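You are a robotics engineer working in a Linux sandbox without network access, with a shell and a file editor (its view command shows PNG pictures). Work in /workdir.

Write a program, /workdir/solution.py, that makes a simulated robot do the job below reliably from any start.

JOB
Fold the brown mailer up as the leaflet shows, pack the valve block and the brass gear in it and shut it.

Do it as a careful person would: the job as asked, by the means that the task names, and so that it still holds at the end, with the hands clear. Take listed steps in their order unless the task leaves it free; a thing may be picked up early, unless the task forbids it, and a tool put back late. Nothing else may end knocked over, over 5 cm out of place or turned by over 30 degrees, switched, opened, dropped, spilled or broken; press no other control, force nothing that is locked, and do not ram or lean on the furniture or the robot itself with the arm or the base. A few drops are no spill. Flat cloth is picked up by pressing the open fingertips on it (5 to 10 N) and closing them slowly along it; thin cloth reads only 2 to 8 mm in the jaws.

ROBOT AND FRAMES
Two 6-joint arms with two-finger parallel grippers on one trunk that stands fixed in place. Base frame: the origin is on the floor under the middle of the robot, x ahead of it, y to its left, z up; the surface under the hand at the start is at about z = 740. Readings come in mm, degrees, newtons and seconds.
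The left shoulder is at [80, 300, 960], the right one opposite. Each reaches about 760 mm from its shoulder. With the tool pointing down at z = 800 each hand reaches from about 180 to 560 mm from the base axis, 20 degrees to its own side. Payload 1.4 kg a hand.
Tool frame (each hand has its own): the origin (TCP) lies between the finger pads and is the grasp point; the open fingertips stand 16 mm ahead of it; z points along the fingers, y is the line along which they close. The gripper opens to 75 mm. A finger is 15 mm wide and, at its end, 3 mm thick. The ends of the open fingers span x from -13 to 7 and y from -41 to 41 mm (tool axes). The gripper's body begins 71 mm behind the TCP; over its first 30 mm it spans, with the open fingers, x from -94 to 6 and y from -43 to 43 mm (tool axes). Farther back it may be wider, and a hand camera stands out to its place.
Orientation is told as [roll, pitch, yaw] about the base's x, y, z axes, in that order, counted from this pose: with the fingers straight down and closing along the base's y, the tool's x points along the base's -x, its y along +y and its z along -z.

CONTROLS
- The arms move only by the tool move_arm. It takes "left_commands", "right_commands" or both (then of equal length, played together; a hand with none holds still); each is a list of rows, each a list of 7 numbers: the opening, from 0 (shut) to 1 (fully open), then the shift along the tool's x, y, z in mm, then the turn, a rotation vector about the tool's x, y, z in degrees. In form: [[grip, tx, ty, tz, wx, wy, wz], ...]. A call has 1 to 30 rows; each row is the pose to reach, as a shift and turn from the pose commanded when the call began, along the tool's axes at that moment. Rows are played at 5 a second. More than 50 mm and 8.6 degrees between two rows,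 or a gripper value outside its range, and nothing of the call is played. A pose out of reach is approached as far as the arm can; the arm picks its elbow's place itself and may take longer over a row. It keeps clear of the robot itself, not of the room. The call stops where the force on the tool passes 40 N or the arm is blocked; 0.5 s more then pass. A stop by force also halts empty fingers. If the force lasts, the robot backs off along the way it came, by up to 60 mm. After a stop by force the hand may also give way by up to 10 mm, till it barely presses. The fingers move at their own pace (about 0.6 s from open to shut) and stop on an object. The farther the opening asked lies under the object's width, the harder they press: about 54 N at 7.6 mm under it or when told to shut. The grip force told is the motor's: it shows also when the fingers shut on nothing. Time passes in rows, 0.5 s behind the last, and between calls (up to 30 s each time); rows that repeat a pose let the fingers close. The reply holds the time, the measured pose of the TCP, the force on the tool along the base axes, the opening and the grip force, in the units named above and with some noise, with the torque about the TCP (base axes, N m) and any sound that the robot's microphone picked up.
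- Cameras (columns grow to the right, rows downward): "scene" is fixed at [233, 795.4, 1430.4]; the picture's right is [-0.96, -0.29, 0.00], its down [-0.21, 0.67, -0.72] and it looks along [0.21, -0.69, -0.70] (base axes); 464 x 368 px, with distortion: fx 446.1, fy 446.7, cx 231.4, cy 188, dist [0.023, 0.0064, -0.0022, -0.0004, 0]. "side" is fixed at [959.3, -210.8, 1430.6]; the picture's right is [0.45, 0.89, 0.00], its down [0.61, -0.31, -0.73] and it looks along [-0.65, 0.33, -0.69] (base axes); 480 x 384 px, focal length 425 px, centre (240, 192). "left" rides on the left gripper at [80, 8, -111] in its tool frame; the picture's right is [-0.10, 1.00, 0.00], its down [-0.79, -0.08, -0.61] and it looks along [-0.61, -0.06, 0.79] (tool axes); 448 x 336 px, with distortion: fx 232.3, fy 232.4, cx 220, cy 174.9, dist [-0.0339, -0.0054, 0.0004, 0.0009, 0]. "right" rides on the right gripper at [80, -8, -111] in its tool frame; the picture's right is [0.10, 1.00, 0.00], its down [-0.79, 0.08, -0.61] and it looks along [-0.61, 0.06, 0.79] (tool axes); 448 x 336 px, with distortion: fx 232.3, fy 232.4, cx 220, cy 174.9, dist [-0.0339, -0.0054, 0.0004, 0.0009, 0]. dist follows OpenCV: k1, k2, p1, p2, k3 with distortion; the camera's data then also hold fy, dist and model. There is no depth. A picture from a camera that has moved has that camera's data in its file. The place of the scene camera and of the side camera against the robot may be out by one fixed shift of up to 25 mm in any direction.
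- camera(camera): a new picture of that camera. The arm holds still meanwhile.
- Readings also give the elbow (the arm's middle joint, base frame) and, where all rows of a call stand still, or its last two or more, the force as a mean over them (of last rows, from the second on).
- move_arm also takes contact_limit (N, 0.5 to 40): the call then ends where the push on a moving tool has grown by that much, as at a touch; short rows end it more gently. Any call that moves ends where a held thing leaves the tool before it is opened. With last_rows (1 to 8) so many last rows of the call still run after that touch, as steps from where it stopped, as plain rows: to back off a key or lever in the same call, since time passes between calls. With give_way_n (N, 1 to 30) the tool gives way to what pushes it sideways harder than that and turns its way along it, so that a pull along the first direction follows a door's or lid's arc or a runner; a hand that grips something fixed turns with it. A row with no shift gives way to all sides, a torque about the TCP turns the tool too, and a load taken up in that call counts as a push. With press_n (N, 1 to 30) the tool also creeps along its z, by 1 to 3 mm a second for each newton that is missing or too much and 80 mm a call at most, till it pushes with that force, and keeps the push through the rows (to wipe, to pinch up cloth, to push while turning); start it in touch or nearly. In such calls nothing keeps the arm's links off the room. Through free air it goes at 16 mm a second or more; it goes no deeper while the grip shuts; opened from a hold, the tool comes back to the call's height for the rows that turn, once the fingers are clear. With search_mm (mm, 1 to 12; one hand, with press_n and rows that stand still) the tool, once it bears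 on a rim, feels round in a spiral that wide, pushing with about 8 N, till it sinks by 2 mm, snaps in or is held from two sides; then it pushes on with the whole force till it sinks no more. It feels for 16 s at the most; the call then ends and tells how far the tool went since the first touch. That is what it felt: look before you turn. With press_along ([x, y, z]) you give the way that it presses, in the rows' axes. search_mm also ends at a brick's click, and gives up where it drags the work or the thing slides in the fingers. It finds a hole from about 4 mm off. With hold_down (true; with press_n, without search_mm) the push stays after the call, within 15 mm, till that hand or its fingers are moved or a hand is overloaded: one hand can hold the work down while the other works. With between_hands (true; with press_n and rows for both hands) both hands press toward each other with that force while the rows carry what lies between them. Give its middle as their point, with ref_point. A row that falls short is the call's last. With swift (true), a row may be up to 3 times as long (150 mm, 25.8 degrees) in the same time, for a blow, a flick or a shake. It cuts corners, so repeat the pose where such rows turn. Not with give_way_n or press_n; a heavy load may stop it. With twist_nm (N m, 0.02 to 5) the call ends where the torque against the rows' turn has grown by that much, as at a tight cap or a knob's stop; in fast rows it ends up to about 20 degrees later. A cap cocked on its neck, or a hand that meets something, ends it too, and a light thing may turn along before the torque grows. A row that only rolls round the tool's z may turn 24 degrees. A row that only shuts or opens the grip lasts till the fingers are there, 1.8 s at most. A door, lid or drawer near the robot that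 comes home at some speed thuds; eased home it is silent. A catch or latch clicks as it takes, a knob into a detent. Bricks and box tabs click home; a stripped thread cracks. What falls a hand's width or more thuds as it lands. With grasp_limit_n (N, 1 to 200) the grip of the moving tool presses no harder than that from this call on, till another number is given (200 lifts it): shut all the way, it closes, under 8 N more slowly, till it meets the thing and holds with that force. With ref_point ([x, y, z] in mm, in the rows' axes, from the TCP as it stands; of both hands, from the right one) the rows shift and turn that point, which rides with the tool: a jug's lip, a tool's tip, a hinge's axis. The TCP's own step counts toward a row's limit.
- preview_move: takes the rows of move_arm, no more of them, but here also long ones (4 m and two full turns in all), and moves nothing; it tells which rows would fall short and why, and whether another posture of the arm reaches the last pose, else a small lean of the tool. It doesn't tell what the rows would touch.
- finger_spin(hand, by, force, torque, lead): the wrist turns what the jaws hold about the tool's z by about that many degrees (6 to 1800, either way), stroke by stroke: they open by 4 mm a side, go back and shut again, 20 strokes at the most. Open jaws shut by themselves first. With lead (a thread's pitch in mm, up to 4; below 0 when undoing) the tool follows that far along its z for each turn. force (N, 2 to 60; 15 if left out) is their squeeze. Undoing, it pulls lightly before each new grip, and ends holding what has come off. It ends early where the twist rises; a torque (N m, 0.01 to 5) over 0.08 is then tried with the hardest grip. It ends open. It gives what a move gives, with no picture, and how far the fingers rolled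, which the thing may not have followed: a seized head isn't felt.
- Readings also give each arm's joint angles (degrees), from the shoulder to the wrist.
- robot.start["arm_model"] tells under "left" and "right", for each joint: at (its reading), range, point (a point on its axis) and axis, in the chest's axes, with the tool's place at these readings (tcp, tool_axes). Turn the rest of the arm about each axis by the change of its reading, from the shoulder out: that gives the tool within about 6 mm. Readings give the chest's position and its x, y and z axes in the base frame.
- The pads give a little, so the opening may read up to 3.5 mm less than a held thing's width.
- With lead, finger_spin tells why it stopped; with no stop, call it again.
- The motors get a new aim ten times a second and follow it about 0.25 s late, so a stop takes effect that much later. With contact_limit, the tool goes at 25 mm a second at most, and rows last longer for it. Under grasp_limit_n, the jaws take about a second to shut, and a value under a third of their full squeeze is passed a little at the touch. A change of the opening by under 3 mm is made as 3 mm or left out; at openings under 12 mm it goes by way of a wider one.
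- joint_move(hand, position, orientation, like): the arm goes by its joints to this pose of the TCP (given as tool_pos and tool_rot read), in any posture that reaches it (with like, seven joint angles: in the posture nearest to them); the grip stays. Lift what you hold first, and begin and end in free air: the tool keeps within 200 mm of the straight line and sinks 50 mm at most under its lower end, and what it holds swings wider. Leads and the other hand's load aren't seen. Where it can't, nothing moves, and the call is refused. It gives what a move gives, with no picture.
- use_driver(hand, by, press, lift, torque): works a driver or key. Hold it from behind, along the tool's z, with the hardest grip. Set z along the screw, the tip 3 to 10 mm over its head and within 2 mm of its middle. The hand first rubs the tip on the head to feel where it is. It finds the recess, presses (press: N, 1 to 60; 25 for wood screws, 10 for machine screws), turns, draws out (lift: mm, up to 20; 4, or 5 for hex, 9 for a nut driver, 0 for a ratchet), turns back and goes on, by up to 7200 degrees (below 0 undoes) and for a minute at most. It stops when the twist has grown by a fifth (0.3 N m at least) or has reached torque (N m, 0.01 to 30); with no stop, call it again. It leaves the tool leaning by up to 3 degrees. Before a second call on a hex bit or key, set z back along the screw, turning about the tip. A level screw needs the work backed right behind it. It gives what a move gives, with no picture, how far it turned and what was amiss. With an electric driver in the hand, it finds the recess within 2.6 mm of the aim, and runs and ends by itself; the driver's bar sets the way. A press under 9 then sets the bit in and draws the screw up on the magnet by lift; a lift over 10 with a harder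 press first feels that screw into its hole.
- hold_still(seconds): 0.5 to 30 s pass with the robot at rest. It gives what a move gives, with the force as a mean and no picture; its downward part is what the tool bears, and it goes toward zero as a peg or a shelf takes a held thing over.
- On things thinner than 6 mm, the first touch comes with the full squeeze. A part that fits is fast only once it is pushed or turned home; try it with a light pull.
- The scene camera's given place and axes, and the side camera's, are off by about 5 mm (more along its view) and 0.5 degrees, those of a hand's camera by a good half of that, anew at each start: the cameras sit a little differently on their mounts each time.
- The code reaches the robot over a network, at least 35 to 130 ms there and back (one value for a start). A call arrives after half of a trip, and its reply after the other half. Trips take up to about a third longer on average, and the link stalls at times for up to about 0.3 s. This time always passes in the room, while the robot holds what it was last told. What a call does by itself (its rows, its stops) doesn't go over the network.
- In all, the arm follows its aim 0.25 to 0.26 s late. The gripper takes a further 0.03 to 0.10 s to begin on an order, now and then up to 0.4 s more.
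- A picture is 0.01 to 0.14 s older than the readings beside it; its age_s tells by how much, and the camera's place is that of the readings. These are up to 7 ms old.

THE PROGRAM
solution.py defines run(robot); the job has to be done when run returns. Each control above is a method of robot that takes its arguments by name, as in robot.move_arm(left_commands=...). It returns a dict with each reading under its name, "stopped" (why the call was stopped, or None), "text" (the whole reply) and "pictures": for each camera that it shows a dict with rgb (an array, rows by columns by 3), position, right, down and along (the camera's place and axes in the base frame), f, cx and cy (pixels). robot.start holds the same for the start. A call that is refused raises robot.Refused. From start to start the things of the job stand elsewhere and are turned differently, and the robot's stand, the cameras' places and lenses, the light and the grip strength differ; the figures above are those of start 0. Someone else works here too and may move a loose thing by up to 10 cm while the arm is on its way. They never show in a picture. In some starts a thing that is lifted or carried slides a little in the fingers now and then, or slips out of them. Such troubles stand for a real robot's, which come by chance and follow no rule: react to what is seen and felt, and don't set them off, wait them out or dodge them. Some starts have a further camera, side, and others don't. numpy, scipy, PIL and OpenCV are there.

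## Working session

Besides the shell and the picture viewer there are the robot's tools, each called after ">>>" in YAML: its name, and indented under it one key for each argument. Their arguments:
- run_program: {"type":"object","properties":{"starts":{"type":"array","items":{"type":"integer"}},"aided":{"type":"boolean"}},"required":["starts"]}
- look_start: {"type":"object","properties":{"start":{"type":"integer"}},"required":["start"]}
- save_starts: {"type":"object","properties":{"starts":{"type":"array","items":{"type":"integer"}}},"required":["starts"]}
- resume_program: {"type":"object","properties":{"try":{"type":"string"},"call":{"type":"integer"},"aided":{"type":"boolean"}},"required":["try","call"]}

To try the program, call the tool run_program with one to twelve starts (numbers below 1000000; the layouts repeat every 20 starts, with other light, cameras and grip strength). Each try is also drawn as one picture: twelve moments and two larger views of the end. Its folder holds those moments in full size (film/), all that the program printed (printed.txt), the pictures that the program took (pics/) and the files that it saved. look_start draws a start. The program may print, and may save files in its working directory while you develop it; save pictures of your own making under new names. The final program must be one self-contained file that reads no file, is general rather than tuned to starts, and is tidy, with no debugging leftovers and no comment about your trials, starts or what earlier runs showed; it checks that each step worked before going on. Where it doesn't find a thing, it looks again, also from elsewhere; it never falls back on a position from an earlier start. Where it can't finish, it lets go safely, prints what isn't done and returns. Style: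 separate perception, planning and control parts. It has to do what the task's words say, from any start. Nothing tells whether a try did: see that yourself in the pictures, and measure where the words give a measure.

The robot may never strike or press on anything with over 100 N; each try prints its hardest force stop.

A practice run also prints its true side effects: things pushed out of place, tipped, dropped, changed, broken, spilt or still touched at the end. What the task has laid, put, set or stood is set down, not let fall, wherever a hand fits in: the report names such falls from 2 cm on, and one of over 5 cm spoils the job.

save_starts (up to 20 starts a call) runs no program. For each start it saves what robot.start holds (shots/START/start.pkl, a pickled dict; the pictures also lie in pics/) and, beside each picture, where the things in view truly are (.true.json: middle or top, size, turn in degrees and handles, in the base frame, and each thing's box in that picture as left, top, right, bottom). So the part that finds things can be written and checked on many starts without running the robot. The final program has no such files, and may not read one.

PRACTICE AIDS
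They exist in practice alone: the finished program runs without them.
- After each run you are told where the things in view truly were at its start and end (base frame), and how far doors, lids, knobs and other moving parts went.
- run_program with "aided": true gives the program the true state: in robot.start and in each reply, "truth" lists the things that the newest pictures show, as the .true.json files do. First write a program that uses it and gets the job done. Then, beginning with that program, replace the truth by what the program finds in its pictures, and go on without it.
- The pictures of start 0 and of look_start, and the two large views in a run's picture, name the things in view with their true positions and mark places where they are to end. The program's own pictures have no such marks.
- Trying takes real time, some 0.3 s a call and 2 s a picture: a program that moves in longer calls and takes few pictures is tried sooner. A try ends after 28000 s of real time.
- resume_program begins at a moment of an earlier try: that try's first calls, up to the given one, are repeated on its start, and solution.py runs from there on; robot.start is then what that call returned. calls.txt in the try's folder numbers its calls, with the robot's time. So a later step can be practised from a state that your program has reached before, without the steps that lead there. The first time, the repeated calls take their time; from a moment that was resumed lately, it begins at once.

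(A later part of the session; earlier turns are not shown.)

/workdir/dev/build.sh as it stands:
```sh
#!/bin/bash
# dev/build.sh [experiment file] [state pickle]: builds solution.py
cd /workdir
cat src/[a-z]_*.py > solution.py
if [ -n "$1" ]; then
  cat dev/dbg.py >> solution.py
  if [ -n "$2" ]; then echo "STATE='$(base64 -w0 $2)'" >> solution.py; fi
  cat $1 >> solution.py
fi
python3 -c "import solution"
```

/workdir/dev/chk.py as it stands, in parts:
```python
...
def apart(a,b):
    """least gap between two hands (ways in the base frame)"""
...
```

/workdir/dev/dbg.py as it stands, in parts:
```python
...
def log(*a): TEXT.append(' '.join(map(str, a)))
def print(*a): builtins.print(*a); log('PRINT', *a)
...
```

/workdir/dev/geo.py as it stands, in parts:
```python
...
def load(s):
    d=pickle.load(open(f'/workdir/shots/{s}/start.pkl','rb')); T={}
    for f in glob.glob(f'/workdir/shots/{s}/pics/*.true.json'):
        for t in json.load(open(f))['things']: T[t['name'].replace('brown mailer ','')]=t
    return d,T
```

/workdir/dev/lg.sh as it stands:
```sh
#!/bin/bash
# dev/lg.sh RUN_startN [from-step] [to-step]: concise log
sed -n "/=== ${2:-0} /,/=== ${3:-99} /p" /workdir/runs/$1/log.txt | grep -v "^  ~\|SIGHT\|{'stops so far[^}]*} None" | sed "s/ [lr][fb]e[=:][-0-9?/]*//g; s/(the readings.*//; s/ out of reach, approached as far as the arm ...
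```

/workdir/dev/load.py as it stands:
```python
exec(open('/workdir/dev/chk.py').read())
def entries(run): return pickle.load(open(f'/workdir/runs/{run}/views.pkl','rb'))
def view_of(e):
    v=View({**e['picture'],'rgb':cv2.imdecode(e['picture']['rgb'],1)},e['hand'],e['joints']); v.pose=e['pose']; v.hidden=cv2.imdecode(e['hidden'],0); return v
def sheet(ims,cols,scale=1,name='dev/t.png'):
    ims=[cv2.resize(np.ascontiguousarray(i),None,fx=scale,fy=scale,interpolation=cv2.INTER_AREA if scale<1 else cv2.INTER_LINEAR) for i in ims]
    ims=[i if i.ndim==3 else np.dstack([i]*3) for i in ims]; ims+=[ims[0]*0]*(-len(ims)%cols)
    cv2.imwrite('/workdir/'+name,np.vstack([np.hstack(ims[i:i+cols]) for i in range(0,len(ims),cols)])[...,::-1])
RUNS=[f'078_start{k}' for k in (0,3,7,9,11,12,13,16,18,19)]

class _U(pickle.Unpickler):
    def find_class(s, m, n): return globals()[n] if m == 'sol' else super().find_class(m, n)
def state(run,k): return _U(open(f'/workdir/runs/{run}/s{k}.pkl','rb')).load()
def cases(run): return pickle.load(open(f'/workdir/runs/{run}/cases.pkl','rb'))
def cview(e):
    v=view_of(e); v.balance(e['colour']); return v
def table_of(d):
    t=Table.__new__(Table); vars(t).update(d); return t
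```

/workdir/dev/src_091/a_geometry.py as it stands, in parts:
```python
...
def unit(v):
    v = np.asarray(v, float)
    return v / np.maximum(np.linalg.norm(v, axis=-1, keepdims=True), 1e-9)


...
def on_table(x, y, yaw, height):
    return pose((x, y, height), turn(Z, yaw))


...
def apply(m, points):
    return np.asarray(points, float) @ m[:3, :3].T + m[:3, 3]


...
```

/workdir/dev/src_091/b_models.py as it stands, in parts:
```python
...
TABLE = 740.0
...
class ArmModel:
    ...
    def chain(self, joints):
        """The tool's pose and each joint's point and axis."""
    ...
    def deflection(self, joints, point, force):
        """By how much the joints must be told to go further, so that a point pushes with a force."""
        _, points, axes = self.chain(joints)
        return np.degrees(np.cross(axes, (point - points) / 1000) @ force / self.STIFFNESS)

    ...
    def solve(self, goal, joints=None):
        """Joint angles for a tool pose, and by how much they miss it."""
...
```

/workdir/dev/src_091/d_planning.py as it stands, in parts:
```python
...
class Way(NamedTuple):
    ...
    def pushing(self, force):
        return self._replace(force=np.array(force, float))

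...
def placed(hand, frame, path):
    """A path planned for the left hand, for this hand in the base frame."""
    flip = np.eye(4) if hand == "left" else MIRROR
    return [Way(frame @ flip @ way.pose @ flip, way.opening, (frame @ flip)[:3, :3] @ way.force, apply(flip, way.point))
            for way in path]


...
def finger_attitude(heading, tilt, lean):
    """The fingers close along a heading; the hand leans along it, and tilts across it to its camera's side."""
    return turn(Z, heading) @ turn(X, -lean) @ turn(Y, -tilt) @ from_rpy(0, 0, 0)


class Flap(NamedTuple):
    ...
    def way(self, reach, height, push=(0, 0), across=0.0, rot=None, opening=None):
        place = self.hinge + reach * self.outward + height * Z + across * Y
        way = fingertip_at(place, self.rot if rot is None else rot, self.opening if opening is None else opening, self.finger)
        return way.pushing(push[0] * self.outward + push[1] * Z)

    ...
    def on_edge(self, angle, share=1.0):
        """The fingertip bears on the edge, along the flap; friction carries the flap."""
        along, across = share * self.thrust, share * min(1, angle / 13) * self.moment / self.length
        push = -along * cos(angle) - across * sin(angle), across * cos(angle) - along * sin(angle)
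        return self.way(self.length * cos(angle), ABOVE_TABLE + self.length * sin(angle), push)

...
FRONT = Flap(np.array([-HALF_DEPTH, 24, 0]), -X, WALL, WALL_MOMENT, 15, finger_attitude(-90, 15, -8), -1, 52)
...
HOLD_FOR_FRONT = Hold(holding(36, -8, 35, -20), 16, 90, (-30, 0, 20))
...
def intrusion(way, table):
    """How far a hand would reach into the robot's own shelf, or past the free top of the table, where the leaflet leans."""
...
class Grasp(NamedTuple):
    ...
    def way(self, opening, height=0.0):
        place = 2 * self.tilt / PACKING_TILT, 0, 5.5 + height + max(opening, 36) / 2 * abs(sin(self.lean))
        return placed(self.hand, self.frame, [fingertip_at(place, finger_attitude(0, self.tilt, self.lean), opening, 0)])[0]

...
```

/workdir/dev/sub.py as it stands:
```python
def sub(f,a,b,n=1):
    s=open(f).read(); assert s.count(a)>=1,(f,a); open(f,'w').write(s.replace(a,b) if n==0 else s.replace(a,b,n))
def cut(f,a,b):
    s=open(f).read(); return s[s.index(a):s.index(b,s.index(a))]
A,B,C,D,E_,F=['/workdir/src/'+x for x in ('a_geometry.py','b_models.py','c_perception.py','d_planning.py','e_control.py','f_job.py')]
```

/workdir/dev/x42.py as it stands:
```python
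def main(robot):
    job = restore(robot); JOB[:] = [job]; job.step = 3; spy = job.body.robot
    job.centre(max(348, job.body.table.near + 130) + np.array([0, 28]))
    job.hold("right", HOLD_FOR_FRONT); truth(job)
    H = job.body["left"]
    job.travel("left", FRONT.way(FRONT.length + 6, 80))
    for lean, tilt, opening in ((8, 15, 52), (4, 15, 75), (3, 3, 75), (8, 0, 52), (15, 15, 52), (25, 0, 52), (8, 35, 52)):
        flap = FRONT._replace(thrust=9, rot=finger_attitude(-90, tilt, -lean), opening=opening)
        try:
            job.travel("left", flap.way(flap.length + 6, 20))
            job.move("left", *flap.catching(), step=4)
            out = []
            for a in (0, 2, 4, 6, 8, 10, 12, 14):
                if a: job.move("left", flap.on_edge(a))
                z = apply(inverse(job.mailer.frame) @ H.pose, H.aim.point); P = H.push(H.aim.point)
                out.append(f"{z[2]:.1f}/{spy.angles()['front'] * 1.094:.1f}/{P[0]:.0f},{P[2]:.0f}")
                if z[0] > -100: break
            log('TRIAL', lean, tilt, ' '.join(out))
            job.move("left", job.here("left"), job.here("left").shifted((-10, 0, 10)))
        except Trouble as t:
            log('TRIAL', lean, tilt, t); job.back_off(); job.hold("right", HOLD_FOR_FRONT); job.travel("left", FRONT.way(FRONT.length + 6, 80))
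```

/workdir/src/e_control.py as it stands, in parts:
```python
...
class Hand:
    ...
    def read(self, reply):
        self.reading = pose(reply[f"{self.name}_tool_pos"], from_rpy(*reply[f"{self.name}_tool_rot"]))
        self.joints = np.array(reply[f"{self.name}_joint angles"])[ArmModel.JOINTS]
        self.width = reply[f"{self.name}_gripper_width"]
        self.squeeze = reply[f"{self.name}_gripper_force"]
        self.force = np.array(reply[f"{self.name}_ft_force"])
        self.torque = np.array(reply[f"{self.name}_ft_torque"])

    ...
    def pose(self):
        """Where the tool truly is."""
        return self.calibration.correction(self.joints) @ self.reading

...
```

>>> resume_program:
  try: "091_start13"
  call: 136
  aided: true

```text
start 13: the program ran to its end; ended at 418 s after 96 calls; force stops 1, the hardest at 45 N; side effects: mailer is still touched; picture: runs/092_start13/film.png
truly, at the start (base frame, mm): brown mailer middle [271.0, 70.0, 741.0], turned -63.0 degrees; valve block middle [439.0, 318.0, 748.0], turned 10.0 degrees; brown mailer inside top [274.0, 72.0, 743.0], turned -63.0 degrees; brass gear middle [524.0, -304.0, 748.0], turned -5.0 degrees; brown mailer left inner wall middle [181.0, 248.0, 741.0], turned to 0.0 degrees (shut 90.0, open 0.0); brown mailer left wall top middle [197.0, 217.0, 741.0], turned to 0.0 degrees (shut 90.0, open 0.0); brown mailer left back ear middle [294.0, 216.0, 741.0], turned to 0.0 degrees (shut 90.0, open 0.0); brown mailer left lid wing middle [377.0, 247.0, 741.0], turned to 0.0 degrees (shut 90.0, open 0.0); brown mailer left outer wall middle [212.0, 186.0, 741.0], turned to -0.0 degrees (shut 90.0, open 0.0); brown mailer right inner wall middle [360.0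, -108.0, 741.0], turned to 0.0 degrees (shut 90.0, open 0.0); brown mailer left front ear middle [139.0, 138.0, 741.0], turned to -0.0 degrees (shut 90.0, open 0.0)
truly, at the end (base frame, mm): brown mailer middle [357.0, 5.0, 741.0], turned -90.0 degrees; valve block middle [430.0, 396.0, 748.0], turned 0.0 degrees; brown mailer inside top [361.0, 5.0, 743.0], turned -90.0 degrees; brass gear middle [426.0, -394.0, 748.0], turned -20.0 degrees; brown mailer back wall middle [439.0, 6.0, 759.0], turned to 34.5 degrees (shut 90.0, open 0.0); brown mailer front wall middle [269.0, 4.0, 745.0], turned to 7.0 degrees (shut 90.0, open 0.0); brown mailer right back ear middle [439.0, -114.0, 759.0], turned to 0.0 degrees (shut 90.0, open 0.0); brown mailer lid middle [511.0, 6.0, 808.0], turned to -0.5 degrees (shut 90.0, open 0.0); brown mailer left back ear middle [431.0, 123.0, 768.0], turned to 26.8 degrees (shut 90.0, open 0.0); brown mailer right outer wall middle [358.0, -125.0, 742.0], turned to 0.4 degrees (shut 90.0, open 0.0); brown mailer left front ear middle [269.0, 124.0, 745.0], turned to 0.0 degrees (shut 90.0, open 0.0); brown mailer left outer wall middle [356.0, 135.0, 742.0], turned to 0.1 degrees (shut 90.0, open 0.0); brown mailer right lid wing middle [512.0, -104.0, 808.0], turned to 0.0 degrees (shut 90.0, open 0.0); brown mailer right wall top middle [358.0, -160.0, 742.0], turned to 0.5 degrees (shut 90.0, open 0.0); brown mailer left lid wing middle [510.0, 116.0, 808.0], turned to 0.0 degrees (shut 90.0, open 0.0); brown mailer right front ear middle [271.0, -116.0, 745.0], turned to 0.0 degrees (shut 90.0, open 0.0)
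truly, parts that move: brown mailer left inner wall turns from 90 (shut) to 0 (open) degrees: 0 at the start, 0 to 0.8 on the way, 0.7 at the end; brown mailer left wall top turns from 90 (shut) to 0 (open) degrees: 0 at the start, 0 to 0.8 on the way, 0.7 at the end; brown mailer left back ear turns from 90 (shut) to 0 (open) degrees: 0 at the start, 0 to 56.7 on the way, 26.8 at the end; brown mailer left lid wing turns from 90 (shut) to 0 (open) degrees: 0 at the start, 0 to 0 on the way, 0 at the end; brown mailer left outer wall turns from 90 (shut) to 0 (open) degrees: -0 at the start, -0 to 0.2 on the way, 0.1 at the end; brown mailer right inner wall turns from 90 (shut) to 0 (open) degrees: 0 at the start, 0 to 0.6 on the way, 0.5 at the end; brown mailer left front ear turns from 90 (shut) to 0 (open) degrees: -0 at the start, -0 to -0 on the way, 0 at the end; brown mailer lid turns from 90 (shut) to 0 (open) degrees: -0 at the start, -0.5 to 7.7 on the way, -0.5 at the end
```

```bash
cd /workdir && grep "TRIAL\|Trace\|Error" runs/092_start13/log.txt
```

```text
TRIAL 8 15 2.2/0.7/9,2 5.1/3.3/9,3 7.5/5.9/7,3 9.7/7.4/9,4 18.8/0.2/-0,2
TRIAL 4 15 1.9/0.9/10,3 4.4/3.3/9,3 6.8/5.7/10,4 9.7/8.6/5,4 12.0/10.9/9,4 14.4/13.0/10,4 17.2/15.3/11,5 24.8/0.2/1,2
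TRIAL 3 3 0.7/1.1/9,3 3.3/3.7/10,4 6.5/6.8/8,3 8.0/8.4/10,4 11.4/11.9/11,5 13.9/14.6/11,5 17.3/18.1/11,4 19.7/20.2/10,5
TRIAL 8 0 2.1/5.8/10,3 6.4/10.1/9,3 8.8/12.3/7,3 10.4/14.0/9,4 12.6/16.1/10,4 15.1/18.8/9,4 18.0/21.9/10,5 20.5/24.5/10,4
TRIAL 15 15 2.9/6.9/8,3 5.0/9.0/6,3 7.7/12.0/8,4 10.4/14.6/9,4 12.4/16.7/7,4 14.3/18.8/8,5 17.1/21.4/7,4 19.2/23.4/10,4
TRIAL 25 0 there is no room for the hand
TRIAL 8 35 stopped in row 7 (left hand): the force on the tool passed its limit at 45 N (the readings are from after the stop); the commanded pose is now the measured one
```

```bash
cd /workdir; grep "lift_by_ear_root" runs/091_start*/trace.txt | grep "l at=8[0-9],98\|l at=95,165" | sed 's/| r at.*w=[0-9]*//; s/trace.txt:[0-9]* lift_by_ear_root:[0-9]*//; s/ff=[-0-9,]* //; s/ F=.*w=7[0-9]//' | cut -c10-150 | paste - - ; grep -h "meet" runs/085_start{0,19}/log.txt | head -4 | cut -c1-260; sed -n '/def apart/,/^def /p;/def clear/,/^def /p' dev/chk.py
```

```text
start0/ l at=95,165,50 err=-2.5,-1.5,-0.7 P=1,-0,-3  >> 	start0/ l at=86,98,41 err=-7.7,-10.6,2.1 P=-3,-2,3  >> B=38 lbe=105
start0/ l at=95,165,50 err=-5.9,1.1,-1.0 P=1,-0,-1  >> 	start0/ l at=86,98,41 err=-8.6,-9.0,-0.3 P=-5,-5,7 -12
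start1/ l at=95,165,50 err=-5.6,2.2,-1.2 P=1,0,-2  >> 	start1/ l at=86,98,41 err=-1.1,-5.5,3.8 P=-7,-7,5  >> B=56
start13/ l at=95,165,50 err=-4.8,3.1,-1.4 P=1,-0,-1  >> 	start13/ l at=86,98,41 err=-4.1,-5.3,1.3 P=-5,-8,4  >> B=58
start14/ l at=95,165,50 err=-3.8,-0.9,-1.9 P=2,1,0  >> 	start14/ l at=86,98,41 err=-5.5,-5.6,1.0 P=-6,-7,6  >> B=62
start16/ l at=95,165,50 err=-6.8,2.0,-0.3 P=-0,-1,-2  >> 	start16/ l at=86,98,41 err=-0.4,-5.7,2.6 P=-8,-7,6  >> B=53
start19/ l at=95,165,50 err=-8.8,1.1,-1.3 P=1,2,-1  >> 	start19/ l at=86,98,41 err=-4.8,-5.8,1.0 P=-8,-7,7  >> y=15 B=61
start2/ l at=95,165,50 err=-5.7,1.1,-1.8 P=1,0,-0  >> 	start2/ l at=86,98,41 err=-2.9,-7.1,2.2 P=-7,-7,6  >> B=59
start3/ l at=95,165,50 err=-5.3,0.9,-0.1 P=-0,0,-1  >> 	start3/ l at=86,98,41 err=-2.2,-4.2,2.4 P=-5,-8,2  >> B=57
start6/ l at=95,165,50 err=-6.4,0.0,-0.1 P=0,1,-1  >> 	start6/ l at=86,98,41 err=-1.7,-6.5,2.3 P=-8,-6,5  >> B=60
start8/ l at=95,165,50 err=-1.7,-0.8,-1.3 P=-0,-0,-2  >> 	start8/ l at=86,98,41 err=-5.0,-5.7,0.6 P=-6,-6,5  >> B=62
start9/ l at=95,165,50 err=-6.3,0.7,-2.8 P=-0,-1,-2  >> 	start9/ l at=86,98,41 err=-1.6,-6.1,4.4 P=-5,-9,1  >> B=56
  #138 EXTRA act:1861>lift_edge:1401 {'left hand out of reach, approached as far as the arm can': 'row 9 (row 9: the arm would meet the other arm; short by 4.0 mm and 1.0 degrees)'} None
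PRINT raising the front wall: row 9 (row 9: the arm would meet the other arm; short by 4.0 mm and 1.0 degrees)
  #151 EXTRA act:1861>lift_edge:1401 {'left hand out of reach, approached as far as the arm can': 'row 16 (row 16: the arm would meet the other arm; short by 5.0 mm and 2.0 degrees)'} None
PRINT raising the front wall: row 16 (row 16: the arm would meet the other arm; short by 5.0 mm and 2.0 degrees)
def clear(T,w,M,lim=6):
    out={}
    for n,P in M.panel_poses().items():
        q=apply(inverse(T)@P,GRID[n]); q=q[np.linalg.norm(q-[0,0,-70],axis=1)<175]
        if len(q):
            D=np.array([(q@e[:,:3].T+e[:,3]).max(1).min() for e in hulls(w)])-1.5
            if D.min()<lim: out[short(n)]=f"{D.min():.0f}@{'abcdABCDpyWKS'[D.argmin()]}"
    return out
def report(hand,way,M,tag='',q=None):
def apart(a,b):
    """least gap between two hands (ways in the base frame)"""
    from scipy.spatial import Delaunay
    best=(999,)
    for x,y in ((a,b),(b,a)):
        for i,p in enumerate(parts(x.opening)):
            t=np.linspace(0,1,7)[:,None,None,None]; pts=(p[:,None]*t+p[None]*(1-t)).reshape(-1,3)
            q=apply(inverse(y.pose)@x.pose,pts)
            for j,e in enumerate(hulls(y.opening)):
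                best=min(best,((q@e[:,:3].T+e[:,3]).max(1).min().round(),'abcdABCDpyWKS'[i],'abcdABCDpyWKS'[j]))
    return best
```

```bash
cd /workdir && grep -B4 "l at=86,98,41" runs/091_start0/trace.txt | grep "lift_edge" | cut -c1-130 | head -3; grep "lift_edge" runs/091_start{0,1,13}/trace.txt | grep "l at=83,1[24][0-9],\(2\|4[0-9]\) " | sed 's/| r at.*w=[0-9]*//; s/trace.txt:[0-9]* lift_edge:[0-9]*//' | cut -c10-150; dev/lg.sh 091_start0 2 3 | cut -c1-110; grep -h "'heard\|  ~.*ear_root" runs/091_start0/log.txt | head -6; cat > dev/d24.py <<'EOF'
exec(open('/workdir/dev/load.py').read())
job=state('085_start19',3)['job']
def cmd(h,way,frame):
    w=placed(h,frame,[way])[0]; m=job.body[h].model; q=m.solve(w.pose,m.middle)[0]
    return w._replace(pose=m.chain(q+m.deflection(q,apply(w.pose,w.point),w.force))[0])
def gap(way,frame,cap):
    hold=HOLD_FOR_FRONT.way; p=way.force*(1,1,0)
    hold=hold.pushing(-16*Z-min(.85*np.linalg.norm(p),cap)*unit(p))
    return apart(cmd('left',way,frame),cmd('right',hold,frame))
for x0 in (360,416):
    f=on_table(x0,0,0,TABLE)
    for name,fl,cap,angs in (('085',FRONT._replace(thrust=10,rot=finger_attitude(-90,15,-5),opening=75),99,(30,55,80)),('091',FRONT._replace(thrust=15,rot=finger_attitude(-90,15,-8),opening=52),8,(30,50,66)),
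        ('new3',FRONT._replace(thrust=12,rot=finger_attitude(-90,3,-3),opening=75),8,(0,20,40,58)),('new10',FRONT._replace(thrust=12,rot=finger_attitude(-90,3,-12),opening=75),8,(40,58))):
        print(x0,name,[(a,int(g[0]),g[1]+g[2],int(intrusion(placed('left',f,[fl.on_edge(a)])[0],None))) for a in angs for g in [gap(fl.on_edge(a),f,cap)]])
EOF
python3 dev/d24.py
```

```text
start0/ l at=83,147,2 err=-3.4,-3.9,-0.4 ff=0,-8,0 P=-0,-7,2 F=7 w=75  >> 
start0/ l at=83,123,46 err=-2.4,-13.7,-4.6 ff=0,-6,-6 P=-1,-3,1 F=3 w=75  >> lbe=72
start1/ l at=83,147,2 err=-1.1,-4.2,0.3 ff=0,-8,0 P=0,-6,3 F=6 w=75  >> 
start1/ l at=83,123,46 err=-1.6,0.4,-2.8 ff=0,-6,-6 P=-1,-6,-4 F=7 w=75  >> lbe=53
start13/ l at=83,147,2 err=-3.4,-0.1,-0.2 ff=0,-8,0 P=1,-8,3 F=8 w=75  >> y=10
start13/ l at=83,123,46 err=-3.7,2.0,-1.9 ff=0,-6,-6 P=0,-7,-6 F=9 w=75  >> lbe=57
=== 2 back wall call 62 t=98
#76 t=125 SEE0 326.9 14.5 y0.1 t0  | err [-0.7 -0.6  0.4]  0.69 1s
#91 t=158 SEE1 327.4 15.0 y0.2 t0 | err [-1.2  0.5  0. ]  0.71 3s
#104 t=193 SEE2 328.6 16.0 y-0.2 t0 B=14 | err [-0.9  1.2  0.1]  0.64 5s
#117 t=226 SEE3 328.2 17.8 y-0.0 t0 B=20 | err [-1.1  0.8  0.1]  0.65 5s
  #120 EXTRA act:1901>push_lid:1473 {'the right forearm leant on something, up to 5 N': ''} None
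  #121 EXTRA act:1901>push_lid:1474 {'the right forearm leant on something, up to 5 N': ''} None
#130 t=267 SEE4 328.0 18.0 y0.7 t0 B=40 | err [-1.2  0.8  0.2]  0.65 5s
=== 3 front wall call 130 t=267
  ~92 lift_by_ear_root:1464 F=3,26 w=75,0 
  ~93 lift_by_ear_root:1465 F=12,31 w=75,0 B=30 lbe=73
  ~94 lift_by_ear_root:1465 F=5,30 w=75,0 B=38 lbe=105
  ~95 lift_by_ear_root:1466 F=4,26 w=75,0 x=329 B=13 lbe=60
  ~96 lift_by_ear_root:1467 F=3,26 w=75,0 lbe=57
  ~105 lift_by_ear_root:1464 F=2,24 w=75,0 
360 085 [(30, -5, 'ay', -35), (55, -12, 'ay', -54), (80, -14, 'ay', -79)]
360 091 [(30, 8, 'ay', -30), (50, 5, 'ay', -44), (66, 2, 'ay', -59)]
360 new3 [(0, -4, 'by', -32), (20, -5, 'by', -35), (40, -11, 'by', -46), (58, -15, 'ay', -61)]
360 new10 [(40, -2, 'ay', -33), (58, -9, 'ay', -47)]
416 085 [(30, -7, 'ay', -91), (55, -14, 'ay', -110), (80, -15, 'ay', -135)]
416 091 [(30, 4, 'ay', -86), (50, 1, 'ay', -100), (66, 2, 'ay', -115)]
416 new3 [(0, -6, 'by', -88), (20, -7, 'by', -91), (40, -13, 'ay', -102), (58, -15, 'ay', -117)]
416 new10 [(40, -5, 'ay', -89), (58, -10, 'ay', -103)]
```

```bash
cd /workdir && grep -l "leant" runs/091_start*/log.txt; grep -h "leant" runs/091_start*/log.txt | cut -c1-120 | head; python3 - <<'EOF'
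exec(open('dev/sub.py').read())
sub('dev/x42.py',"((8, 15, 52), (4, 15, 75), (3, 3, 75), (8, 0, 52), (15, 15, 52), (25, 0, 52), (8, 35, 52))","((4.5, 3, 60), (8, 3, 52), (4.5, 0, 60), (4.5, 7, 60), (3, 3, 75), (4.5, -3, 60), (4.5, 15, 60))")
sub('dev/x42.py',"thrust=9","thrust=6")
sub('dev/x42.py',"(0, 2, 4, 6, 8, 10, 12, 14)","(0, 3, 6, 8, 9.5, 9.6, 9.7)")
EOF
dev/build.sh dev/x42.py runs/091_start13/s3.pkl
```

```text
runs/091_start0/log.txt
runs/091_start1/log.txt
runs/091_start13/log.txt
runs/091_start14/log.txt
runs/091_start16/log.txt
runs/091_start19/log.txt
runs/091_start2/log.txt
runs/091_start6/log.txt
runs/091_start9/log.txt
  #120 EXTRA act:1901>push_lid:1473 {'the right forearm leant on something, up to 5 N': ''} None
  #121 EXTRA act:1901>push_lid:1474 {'the right forearm leant on something, up to 5 N': ''} None
  #491 EXTRA act:1998>fold_wing:1623 {'the left forearm leant on something, up to 6 N': ''} None
  #151 EXTRA act:1901>push_lid:1473 {'the right forearm leant on something, up to 5 N': ''} None
  #152 EXTRA act:1901>push_lid:1474 {'the right forearm leant on something, up to 5 N': ''} None
  #126 EXTRA act:1901>push_lid:1473 {'the right forearm leant on something, up to 5 N': ''} None
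  #178 EXTRA act:1901>push_lid:1473 {'the right forearm leant on something, up to 5 N': ''} None
  #179 EXTRA act:1901>push_lid:1474 {'the right forearm leant on something, up to 4 N': ''} None
  #191 EXTRA act:1901>push_lid:1473 {'the right forearm leant on something, up to 4 N': ''} None
  #107 EXTRA act:1901>push_lid:1473 {'the right forearm leant on something, up to 4 N': ''} None
```

>>> resume_program:
  try: "091_start13"
  call: 136
  aided: true

```text
start 13: the program ran to its end; ended at 372 s after 64 calls; force stops 0; side effects: mailer is still touched; picture: runs/093_start13/film.png
truly, at the start (base frame, mm): brown mailer middle [271.0, 70.0, 741.0], turned -63.0 degrees; valve block middle [439.0, 318.0, 748.0], turned 10.0 degrees; brown mailer inside top [274.0, 72.0, 743.0], turned -63.0 degrees; brass gear middle [524.0, -304.0, 748.0], turned -5.0 degrees; brown mailer left inner wall middle [181.0, 248.0, 741.0], turned to 0.0 degrees (shut 90.0, open 0.0); brown mailer left wall top middle [197.0, 217.0, 741.0], turned to 0.0 degrees (shut 90.0, open 0.0); brown mailer left back ear middle [294.0, 216.0, 741.0], turned to 0.0 degrees (shut 90.0, open 0.0); brown mailer left lid wing middle [377.0, 247.0, 741.0], turned to 0.0 degrees (shut 90.0, open 0.0); brown mailer left outer wall middle [212.0, 186.0, 741.0], turned to -0.0 degrees (shut 90.0, open 0.0); brown mailer right inner wall middle [360.0, -108.0, 741.0], turned to 0.0 degrees (shut 90.0, open 0.0); brown mailer left front ear middle [139.0, 138.0, 741.0], turned to -0.0 degrees (shut 90.0, open 0.0)
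truly, at the end (base frame, mm): brown mailer middle [360.0, 2.0, 741.0], turned -90.0 degrees; valve block middle [430.0, 396.0, 748.0], turned 0.0 degrees; brown mailer inside top [364.0, 2.0, 743.0], turned -90.0 degrees; brass gear middle [426.0, -394.0, 748.0], turned -20.0 degrees; brown mailer back wall middle [443.0, 2.0, 759.0], turned to 34.5 degrees (shut 90.0, open 0.0); brown mailer front wall middle [273.0, 1.0, 742.0], turned to 0.7 degrees (shut 90.0, open 0.0); brown mailer left front ear middle [273.0, 121.0, 742.0], turned to 0.0 degrees (shut 90.0, open 0.0); brown mailer right back ear middle [443.0, -118.0, 759.0], turned to 0.0 degrees (shut 90.0, open 0.0); brown mailer lid middle [514.0, 3.0, 808.0], turned to -0.4 degrees (shut 90.0, open 0.0); brown mailer left back ear middle [434.0, 120.0, 768.0], turned to 26.8 degrees (shut 90.0, open 0.0); brown mailer right outer wall middle [361.0, -128.0, 742.0], turned to 0.6 degrees (shut 90.0, open 0.0); brown mailer left outer wall middle [359.0, 132.0, 742.0], turned to 0.3 degrees (shut 90.0, open 0.0); brown mailer right front ear middle [275.0, -119.0, 742.0], turned to 0.0 degrees (shut 90.0, open 0.0); brown mailer right lid wing middle [515.0, -107.0, 808.0], turned to 0.0 degrees (shut 90.0, open 0.0); brown mailer right wall top middle [362.0, -163.0, 742.0], turned to 0.6 degrees (shut 90.0, open 0.0); brown mailer left lid wing middle [514.0, 113.0, 808.0], turned to 0.0 degrees (shut 90.0, open 0.0)
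truly, parts that move: brown mailer left inner wall turns from 90 (shut) to 0 (open) degrees: 0 at the start, 0 to 0.8 on the way, 0.8 at the end; brown mailer left wall top turns from 90 (shut) to 0 (open) degrees: 0 at the start, 0 to 0.8 on the way, 0.8 at the end; brown mailer left back ear turns from 90 (shut) to 0 (open) degrees: 0 at the start, 0 to 27.2 on the way, 26.8 at the end; brown mailer left lid wing turns from 90 (shut) to 0 (open) degrees: 0 at the start, 0 to 0 on the way, 0 at the end; brown mailer left outer wall turns from 90 (shut) to 0 (open) degrees: -0 at the start, -0 to 0.4 on the way, 0.3 at the end; brown mailer right inner wall turns from 90 (shut) to 0 (open) degrees: 0 at the start, 0 to 0.6 on the way, 0.6 at the end; brown mailer left front ear turns from 90 (shut) to 0 (open) degrees: -0 at the start, -0 to -0 on the way, 0 at the end; brown mailer back wall turns from 90 (shut) to 0 (open) degrees: 40.1 at the start, 34.5 to 40.1 on the way, 34.5 at the end
```

```bash
cd /workdir && grep "TRIAL\|Trace\|Error" runs/093_start13/log.txt
```

```text
TRIAL 4.5 3 1.2/1.3/6,4 4.8/4.9/6,3 11.2/0.4/1,2
TRIAL 8 3 1.5/1.8/5,4 5.2/5.5/6,5 11.6/0.5/-1,2 14.9/0.5/0,2
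TRIAL 4.5 0 1.1/2.0/4,3 4.4/5.3/4,3 8.6/9.3/3,5 13.2/-0.0/0,1
TRIAL 4.5 7 1.6/1.1/6,4 5.4/4.8/6,5 10.7/0.8/-1,1
TRIAL 3 3 -0.4/0.8/6,3 5.3/6.2/5,3 9.3/10.0/6,4 11.4/12.4/3,5 13.5/14.1/8,6 14.0/14.7/5,6 14.6/14.7/4,4
TRIAL 4.5 -3 0.4/0.4/5,3 5.2/5.1/6,4 12.2/0.1/1,1 13.3/0.1/0,2
TRIAL 4.5 15 1.2/0.2/3,2 5.5/4.0/4,2 11.5/0.8/0,1 14.8/0.8/0,2
```

```bash
cd /workdir && python3 - <<'EOF'
exec(open('dev/sub.py').read())
sub('dev/x42.py',"lean, tilt, opening in ((4.5, 3, 60), (8, 3, 52), (4.5, 0, 60), (4.5, 7, 60), (3, 3, 75), (4.5, -3, 60), (4.5, 15, 60))","lean, tilt, opening, later in ((3, 3, 60, 3), (4.5, 3, 75, 4.5), (3, 3, 75, 3), (2, 3, 75, 2), (3, 12, 75, 3), (5, 2, 56, 0), (5, 12, 56, 0), (5, 2, 56, 2), (1, 2, 56, 1))")
sub('dev/x42.py',"            out = []\n","            out = []; flap = flap._replace(rot=finger_attitude(-90, tilt, -later))\n")
sub('dev/x42.py',"(0, 3, 6, 8, 9.5, 9.6, 9.7)","(0, 3, 6, 8, 8.5)")
sub('dev/x42.py','''{P[0]:.0f},{P[2]:.0f}")''','''{P[0]:.0f},{P[2]:.0f}/L{np.degrees(np.arcsin(H.pose[0, 2])):.1f}")''')
sub('dev/x42.py',"log('TRIAL', lean, tilt, ' '","log('TRIAL', lean, tilt, opening, later, ':', ' '")
sub('dev/x42.py',"if z[0] > -100","if z[0] > -104")
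EOF
dev/build.sh dev/x42.py runs/091_start13/s3.pkl
```

```text
(no output)
```

>>> resume_program:
  try: "091_start13"
  call: 136
  aided: true

```text
start 13: the program ran to its end; ended at 385 s after 71 calls; force stops 0; side effects: mailer is still touched; picture: runs/094_start13/film.png
truly, at the start (base frame, mm): brown mailer middle [271.0, 70.0, 741.0], turned -63.0 degrees; valve block middle [439.0, 318.0, 748.0], turned 10.0 degrees; brown mailer inside top [274.0, 72.0, 743.0], turned -63.0 degrees; brass gear middle [524.0, -304.0, 748.0], turned -5.0 degrees; brown mailer left inner wall middle [181.0, 248.0, 741.0], turned to 0.0 degrees (shut 90.0, open 0.0); brown mailer left wall top middle [197.0, 217.0, 741.0], turned to 0.0 degrees (shut 90.0, open 0.0); brown mailer left back ear middle [294.0, 216.0, 741.0], turned to 0.0 degrees (shut 90.0, open 0.0); brown mailer left lid wing middle [377.0, 247.0, 741.0], turned to 0.0 degrees (shut 90.0, open 0.0); brown mailer left outer wall middle [212.0, 186.0, 741.0], turned to -0.0 degrees (shut 90.0, open 0.0); brown mailer right inner wall middle [360.0, -108.0, 741.0], turned to 0.0 degrees (shut 90.0, open 0.0); brown mailer left front ear middle [139.0, 138.0, 741.0], turned to -0.0 degrees (shut 90.0, open 0.0)
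truly, at the end (base frame, mm): brown mailer middle [359.0, 2.0, 741.0], turned -89.0 degrees; valve block middle [430.0, 396.0, 748.0], turned 0.0 degrees; brown mailer inside top [363.0, 2.0, 743.0], turned -89.0 degrees; brass gear middle [426.0, -394.0, 748.0], turned -20.0 degrees; brown mailer front wall middle [271.0, 1.0, 741.0], turned to -0.0 degrees (shut 90.0, open 0.0); brown mailer back wall middle [442.0, 3.0, 759.0], turned to 34.5 degrees (shut 90.0, open 0.0); brown mailer left front ear middle [271.0, 121.0, 742.0], turned to 0.0 degrees (shut 90.0, open 0.0); brown mailer right back ear middle [442.0, -117.0, 759.0], turned to 0.0 degrees (shut 90.0, open 0.0); brown mailer lid middle [513.0, 4.0, 808.0], turned to -0.4 degrees (shut 90.0, open 0.0); brown mailer left back ear middle [433.0, 120.0, 768.0], turned to 26.8 degrees (shut 90.0, open 0.0); brown mailer right outer wall middle [361.0, -128.0, 742.0], turned to 0.6 degrees (shut 90.0, open 0.0); brown mailer left outer wall middle [358.0, 132.0, 742.0], turned to 0.2 degrees (shut 90.0, open 0.0); brown mailer right front ear middle [274.0, -119.0, 742.0], turned to 0.0 degrees (shut 90.0, open 0.0); brown mailer right lid wing middle [515.0, -106.0, 808.0], turned to 0.0 degrees (shut 90.0, open 0.0); brown mailer right wall top middle [361.0, -163.0, 742.0], turned to 0.6 degrees (shut 90.0, open 0.0); brown mailer left lid wing middle [512.0, 114.0, 808.0], turned to 0.0 degrees (shut 90.0, open 0.0)
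truly, parts that move: brown mailer left inner wall turns from 90 (shut) to 0 (open) degrees: 0 at the start, 0 to 0.8 on the way, 0.8 at the end; brown mailer left wall top turns from 90 (shut) to 0 (open) degrees: 0 at the start, 0 to 0.8 on the way, 0.8 at the end; brown mailer left back ear turns from 90 (shut) to 0 (open) degrees: 0 at the start, 0 to 27.2 on the way, 26.8 at the end; brown mailer left lid wing turns from 90 (shut) to 0 (open) degrees: 0 at the start, 0 to 0 on the way, 0 at the end; brown mailer left outer wall turns from 90 (shut) to 0 (open) degrees: -0 at the start, -0 to 0.3 on the way, 0.2 at the end; brown mailer right inner wall turns from 90 (shut) to 0 (open) degrees: 0 at the start, 0 to 0.6 on the way, 0.6 at the end; brown mailer left front ear turns from 90 (shut) to 0 (open) degrees: -0 at the start, -0 to -0 on the way, 0 at the end; brown mailer back wall turns from 90 (shut) to 0 (open) degrees: 40.1 at the start, 34.5 to 40.1 on the way, 34.5 at the end
```

```bash
cd /workdir && grep "TRIAL\|Trace\|Error" runs/094_start13/log.txt
```

```text
TRIAL 3 3 60 3 : 1.1/1.4/4,3/L3.5 4.2/4.5/6,3/L3.5 10.3/0.3/1,2/L6.2
TRIAL 4.5 3 75 4.5 : 1.2/1.6/4,3/L5.1 4.7/5.1/6,5/L5.1 9.0/9.3/5,4/L5.0 11.4/11.6/7,6/L5.2 12.4/12.5/5,5/L5.2
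TRIAL 3 3 75 3 : 1.4/1.6/5,3/L3.2 5.2/5.4/6,4/L3.2 9.8/0.0/1,1/L6.7
TRIAL 2 3 75 2 : 1.0/1.2/5,3/L2.2 4.7/4.7/6,4/L2.2 8.4/8.5/5,4/L2.3 11.6/-0.0/1,2/L5.2
TRIAL 3 12 75 3 : 1.9/1.1/4,4/L3.2 5.4/4.6/4,3/L3.2 8.3/7.0/5,4/L3.0 13.4/-0.0/0,2/L6.5
TRIAL 5 2 56 0 : 1.5/1.6/5,3/L5.6 5.8/6.9/8,-1/L1.2 9.4/0.3/-0,2/L2.9
TRIAL 5 12 56 0 : 1.1/0.3/5,2/L5.2 6.2/5.3/8,-1/L1.1 10.0/0.8/-2,1/L4.4
TRIAL 5 2 56 2 : 0.7/1.6/5,3/L5.6 6.1/7.8/8,0/L2.8 9.0/10.1/5,3/L2.3 10.6/11.4/6,5/L2.3 13.7/0.0/-0,3/L4.9
TRIAL 1 2 56 1 : 2.0/-0.0/6,2/L1.2 4.7/-0.0/1,1/L4.3
```

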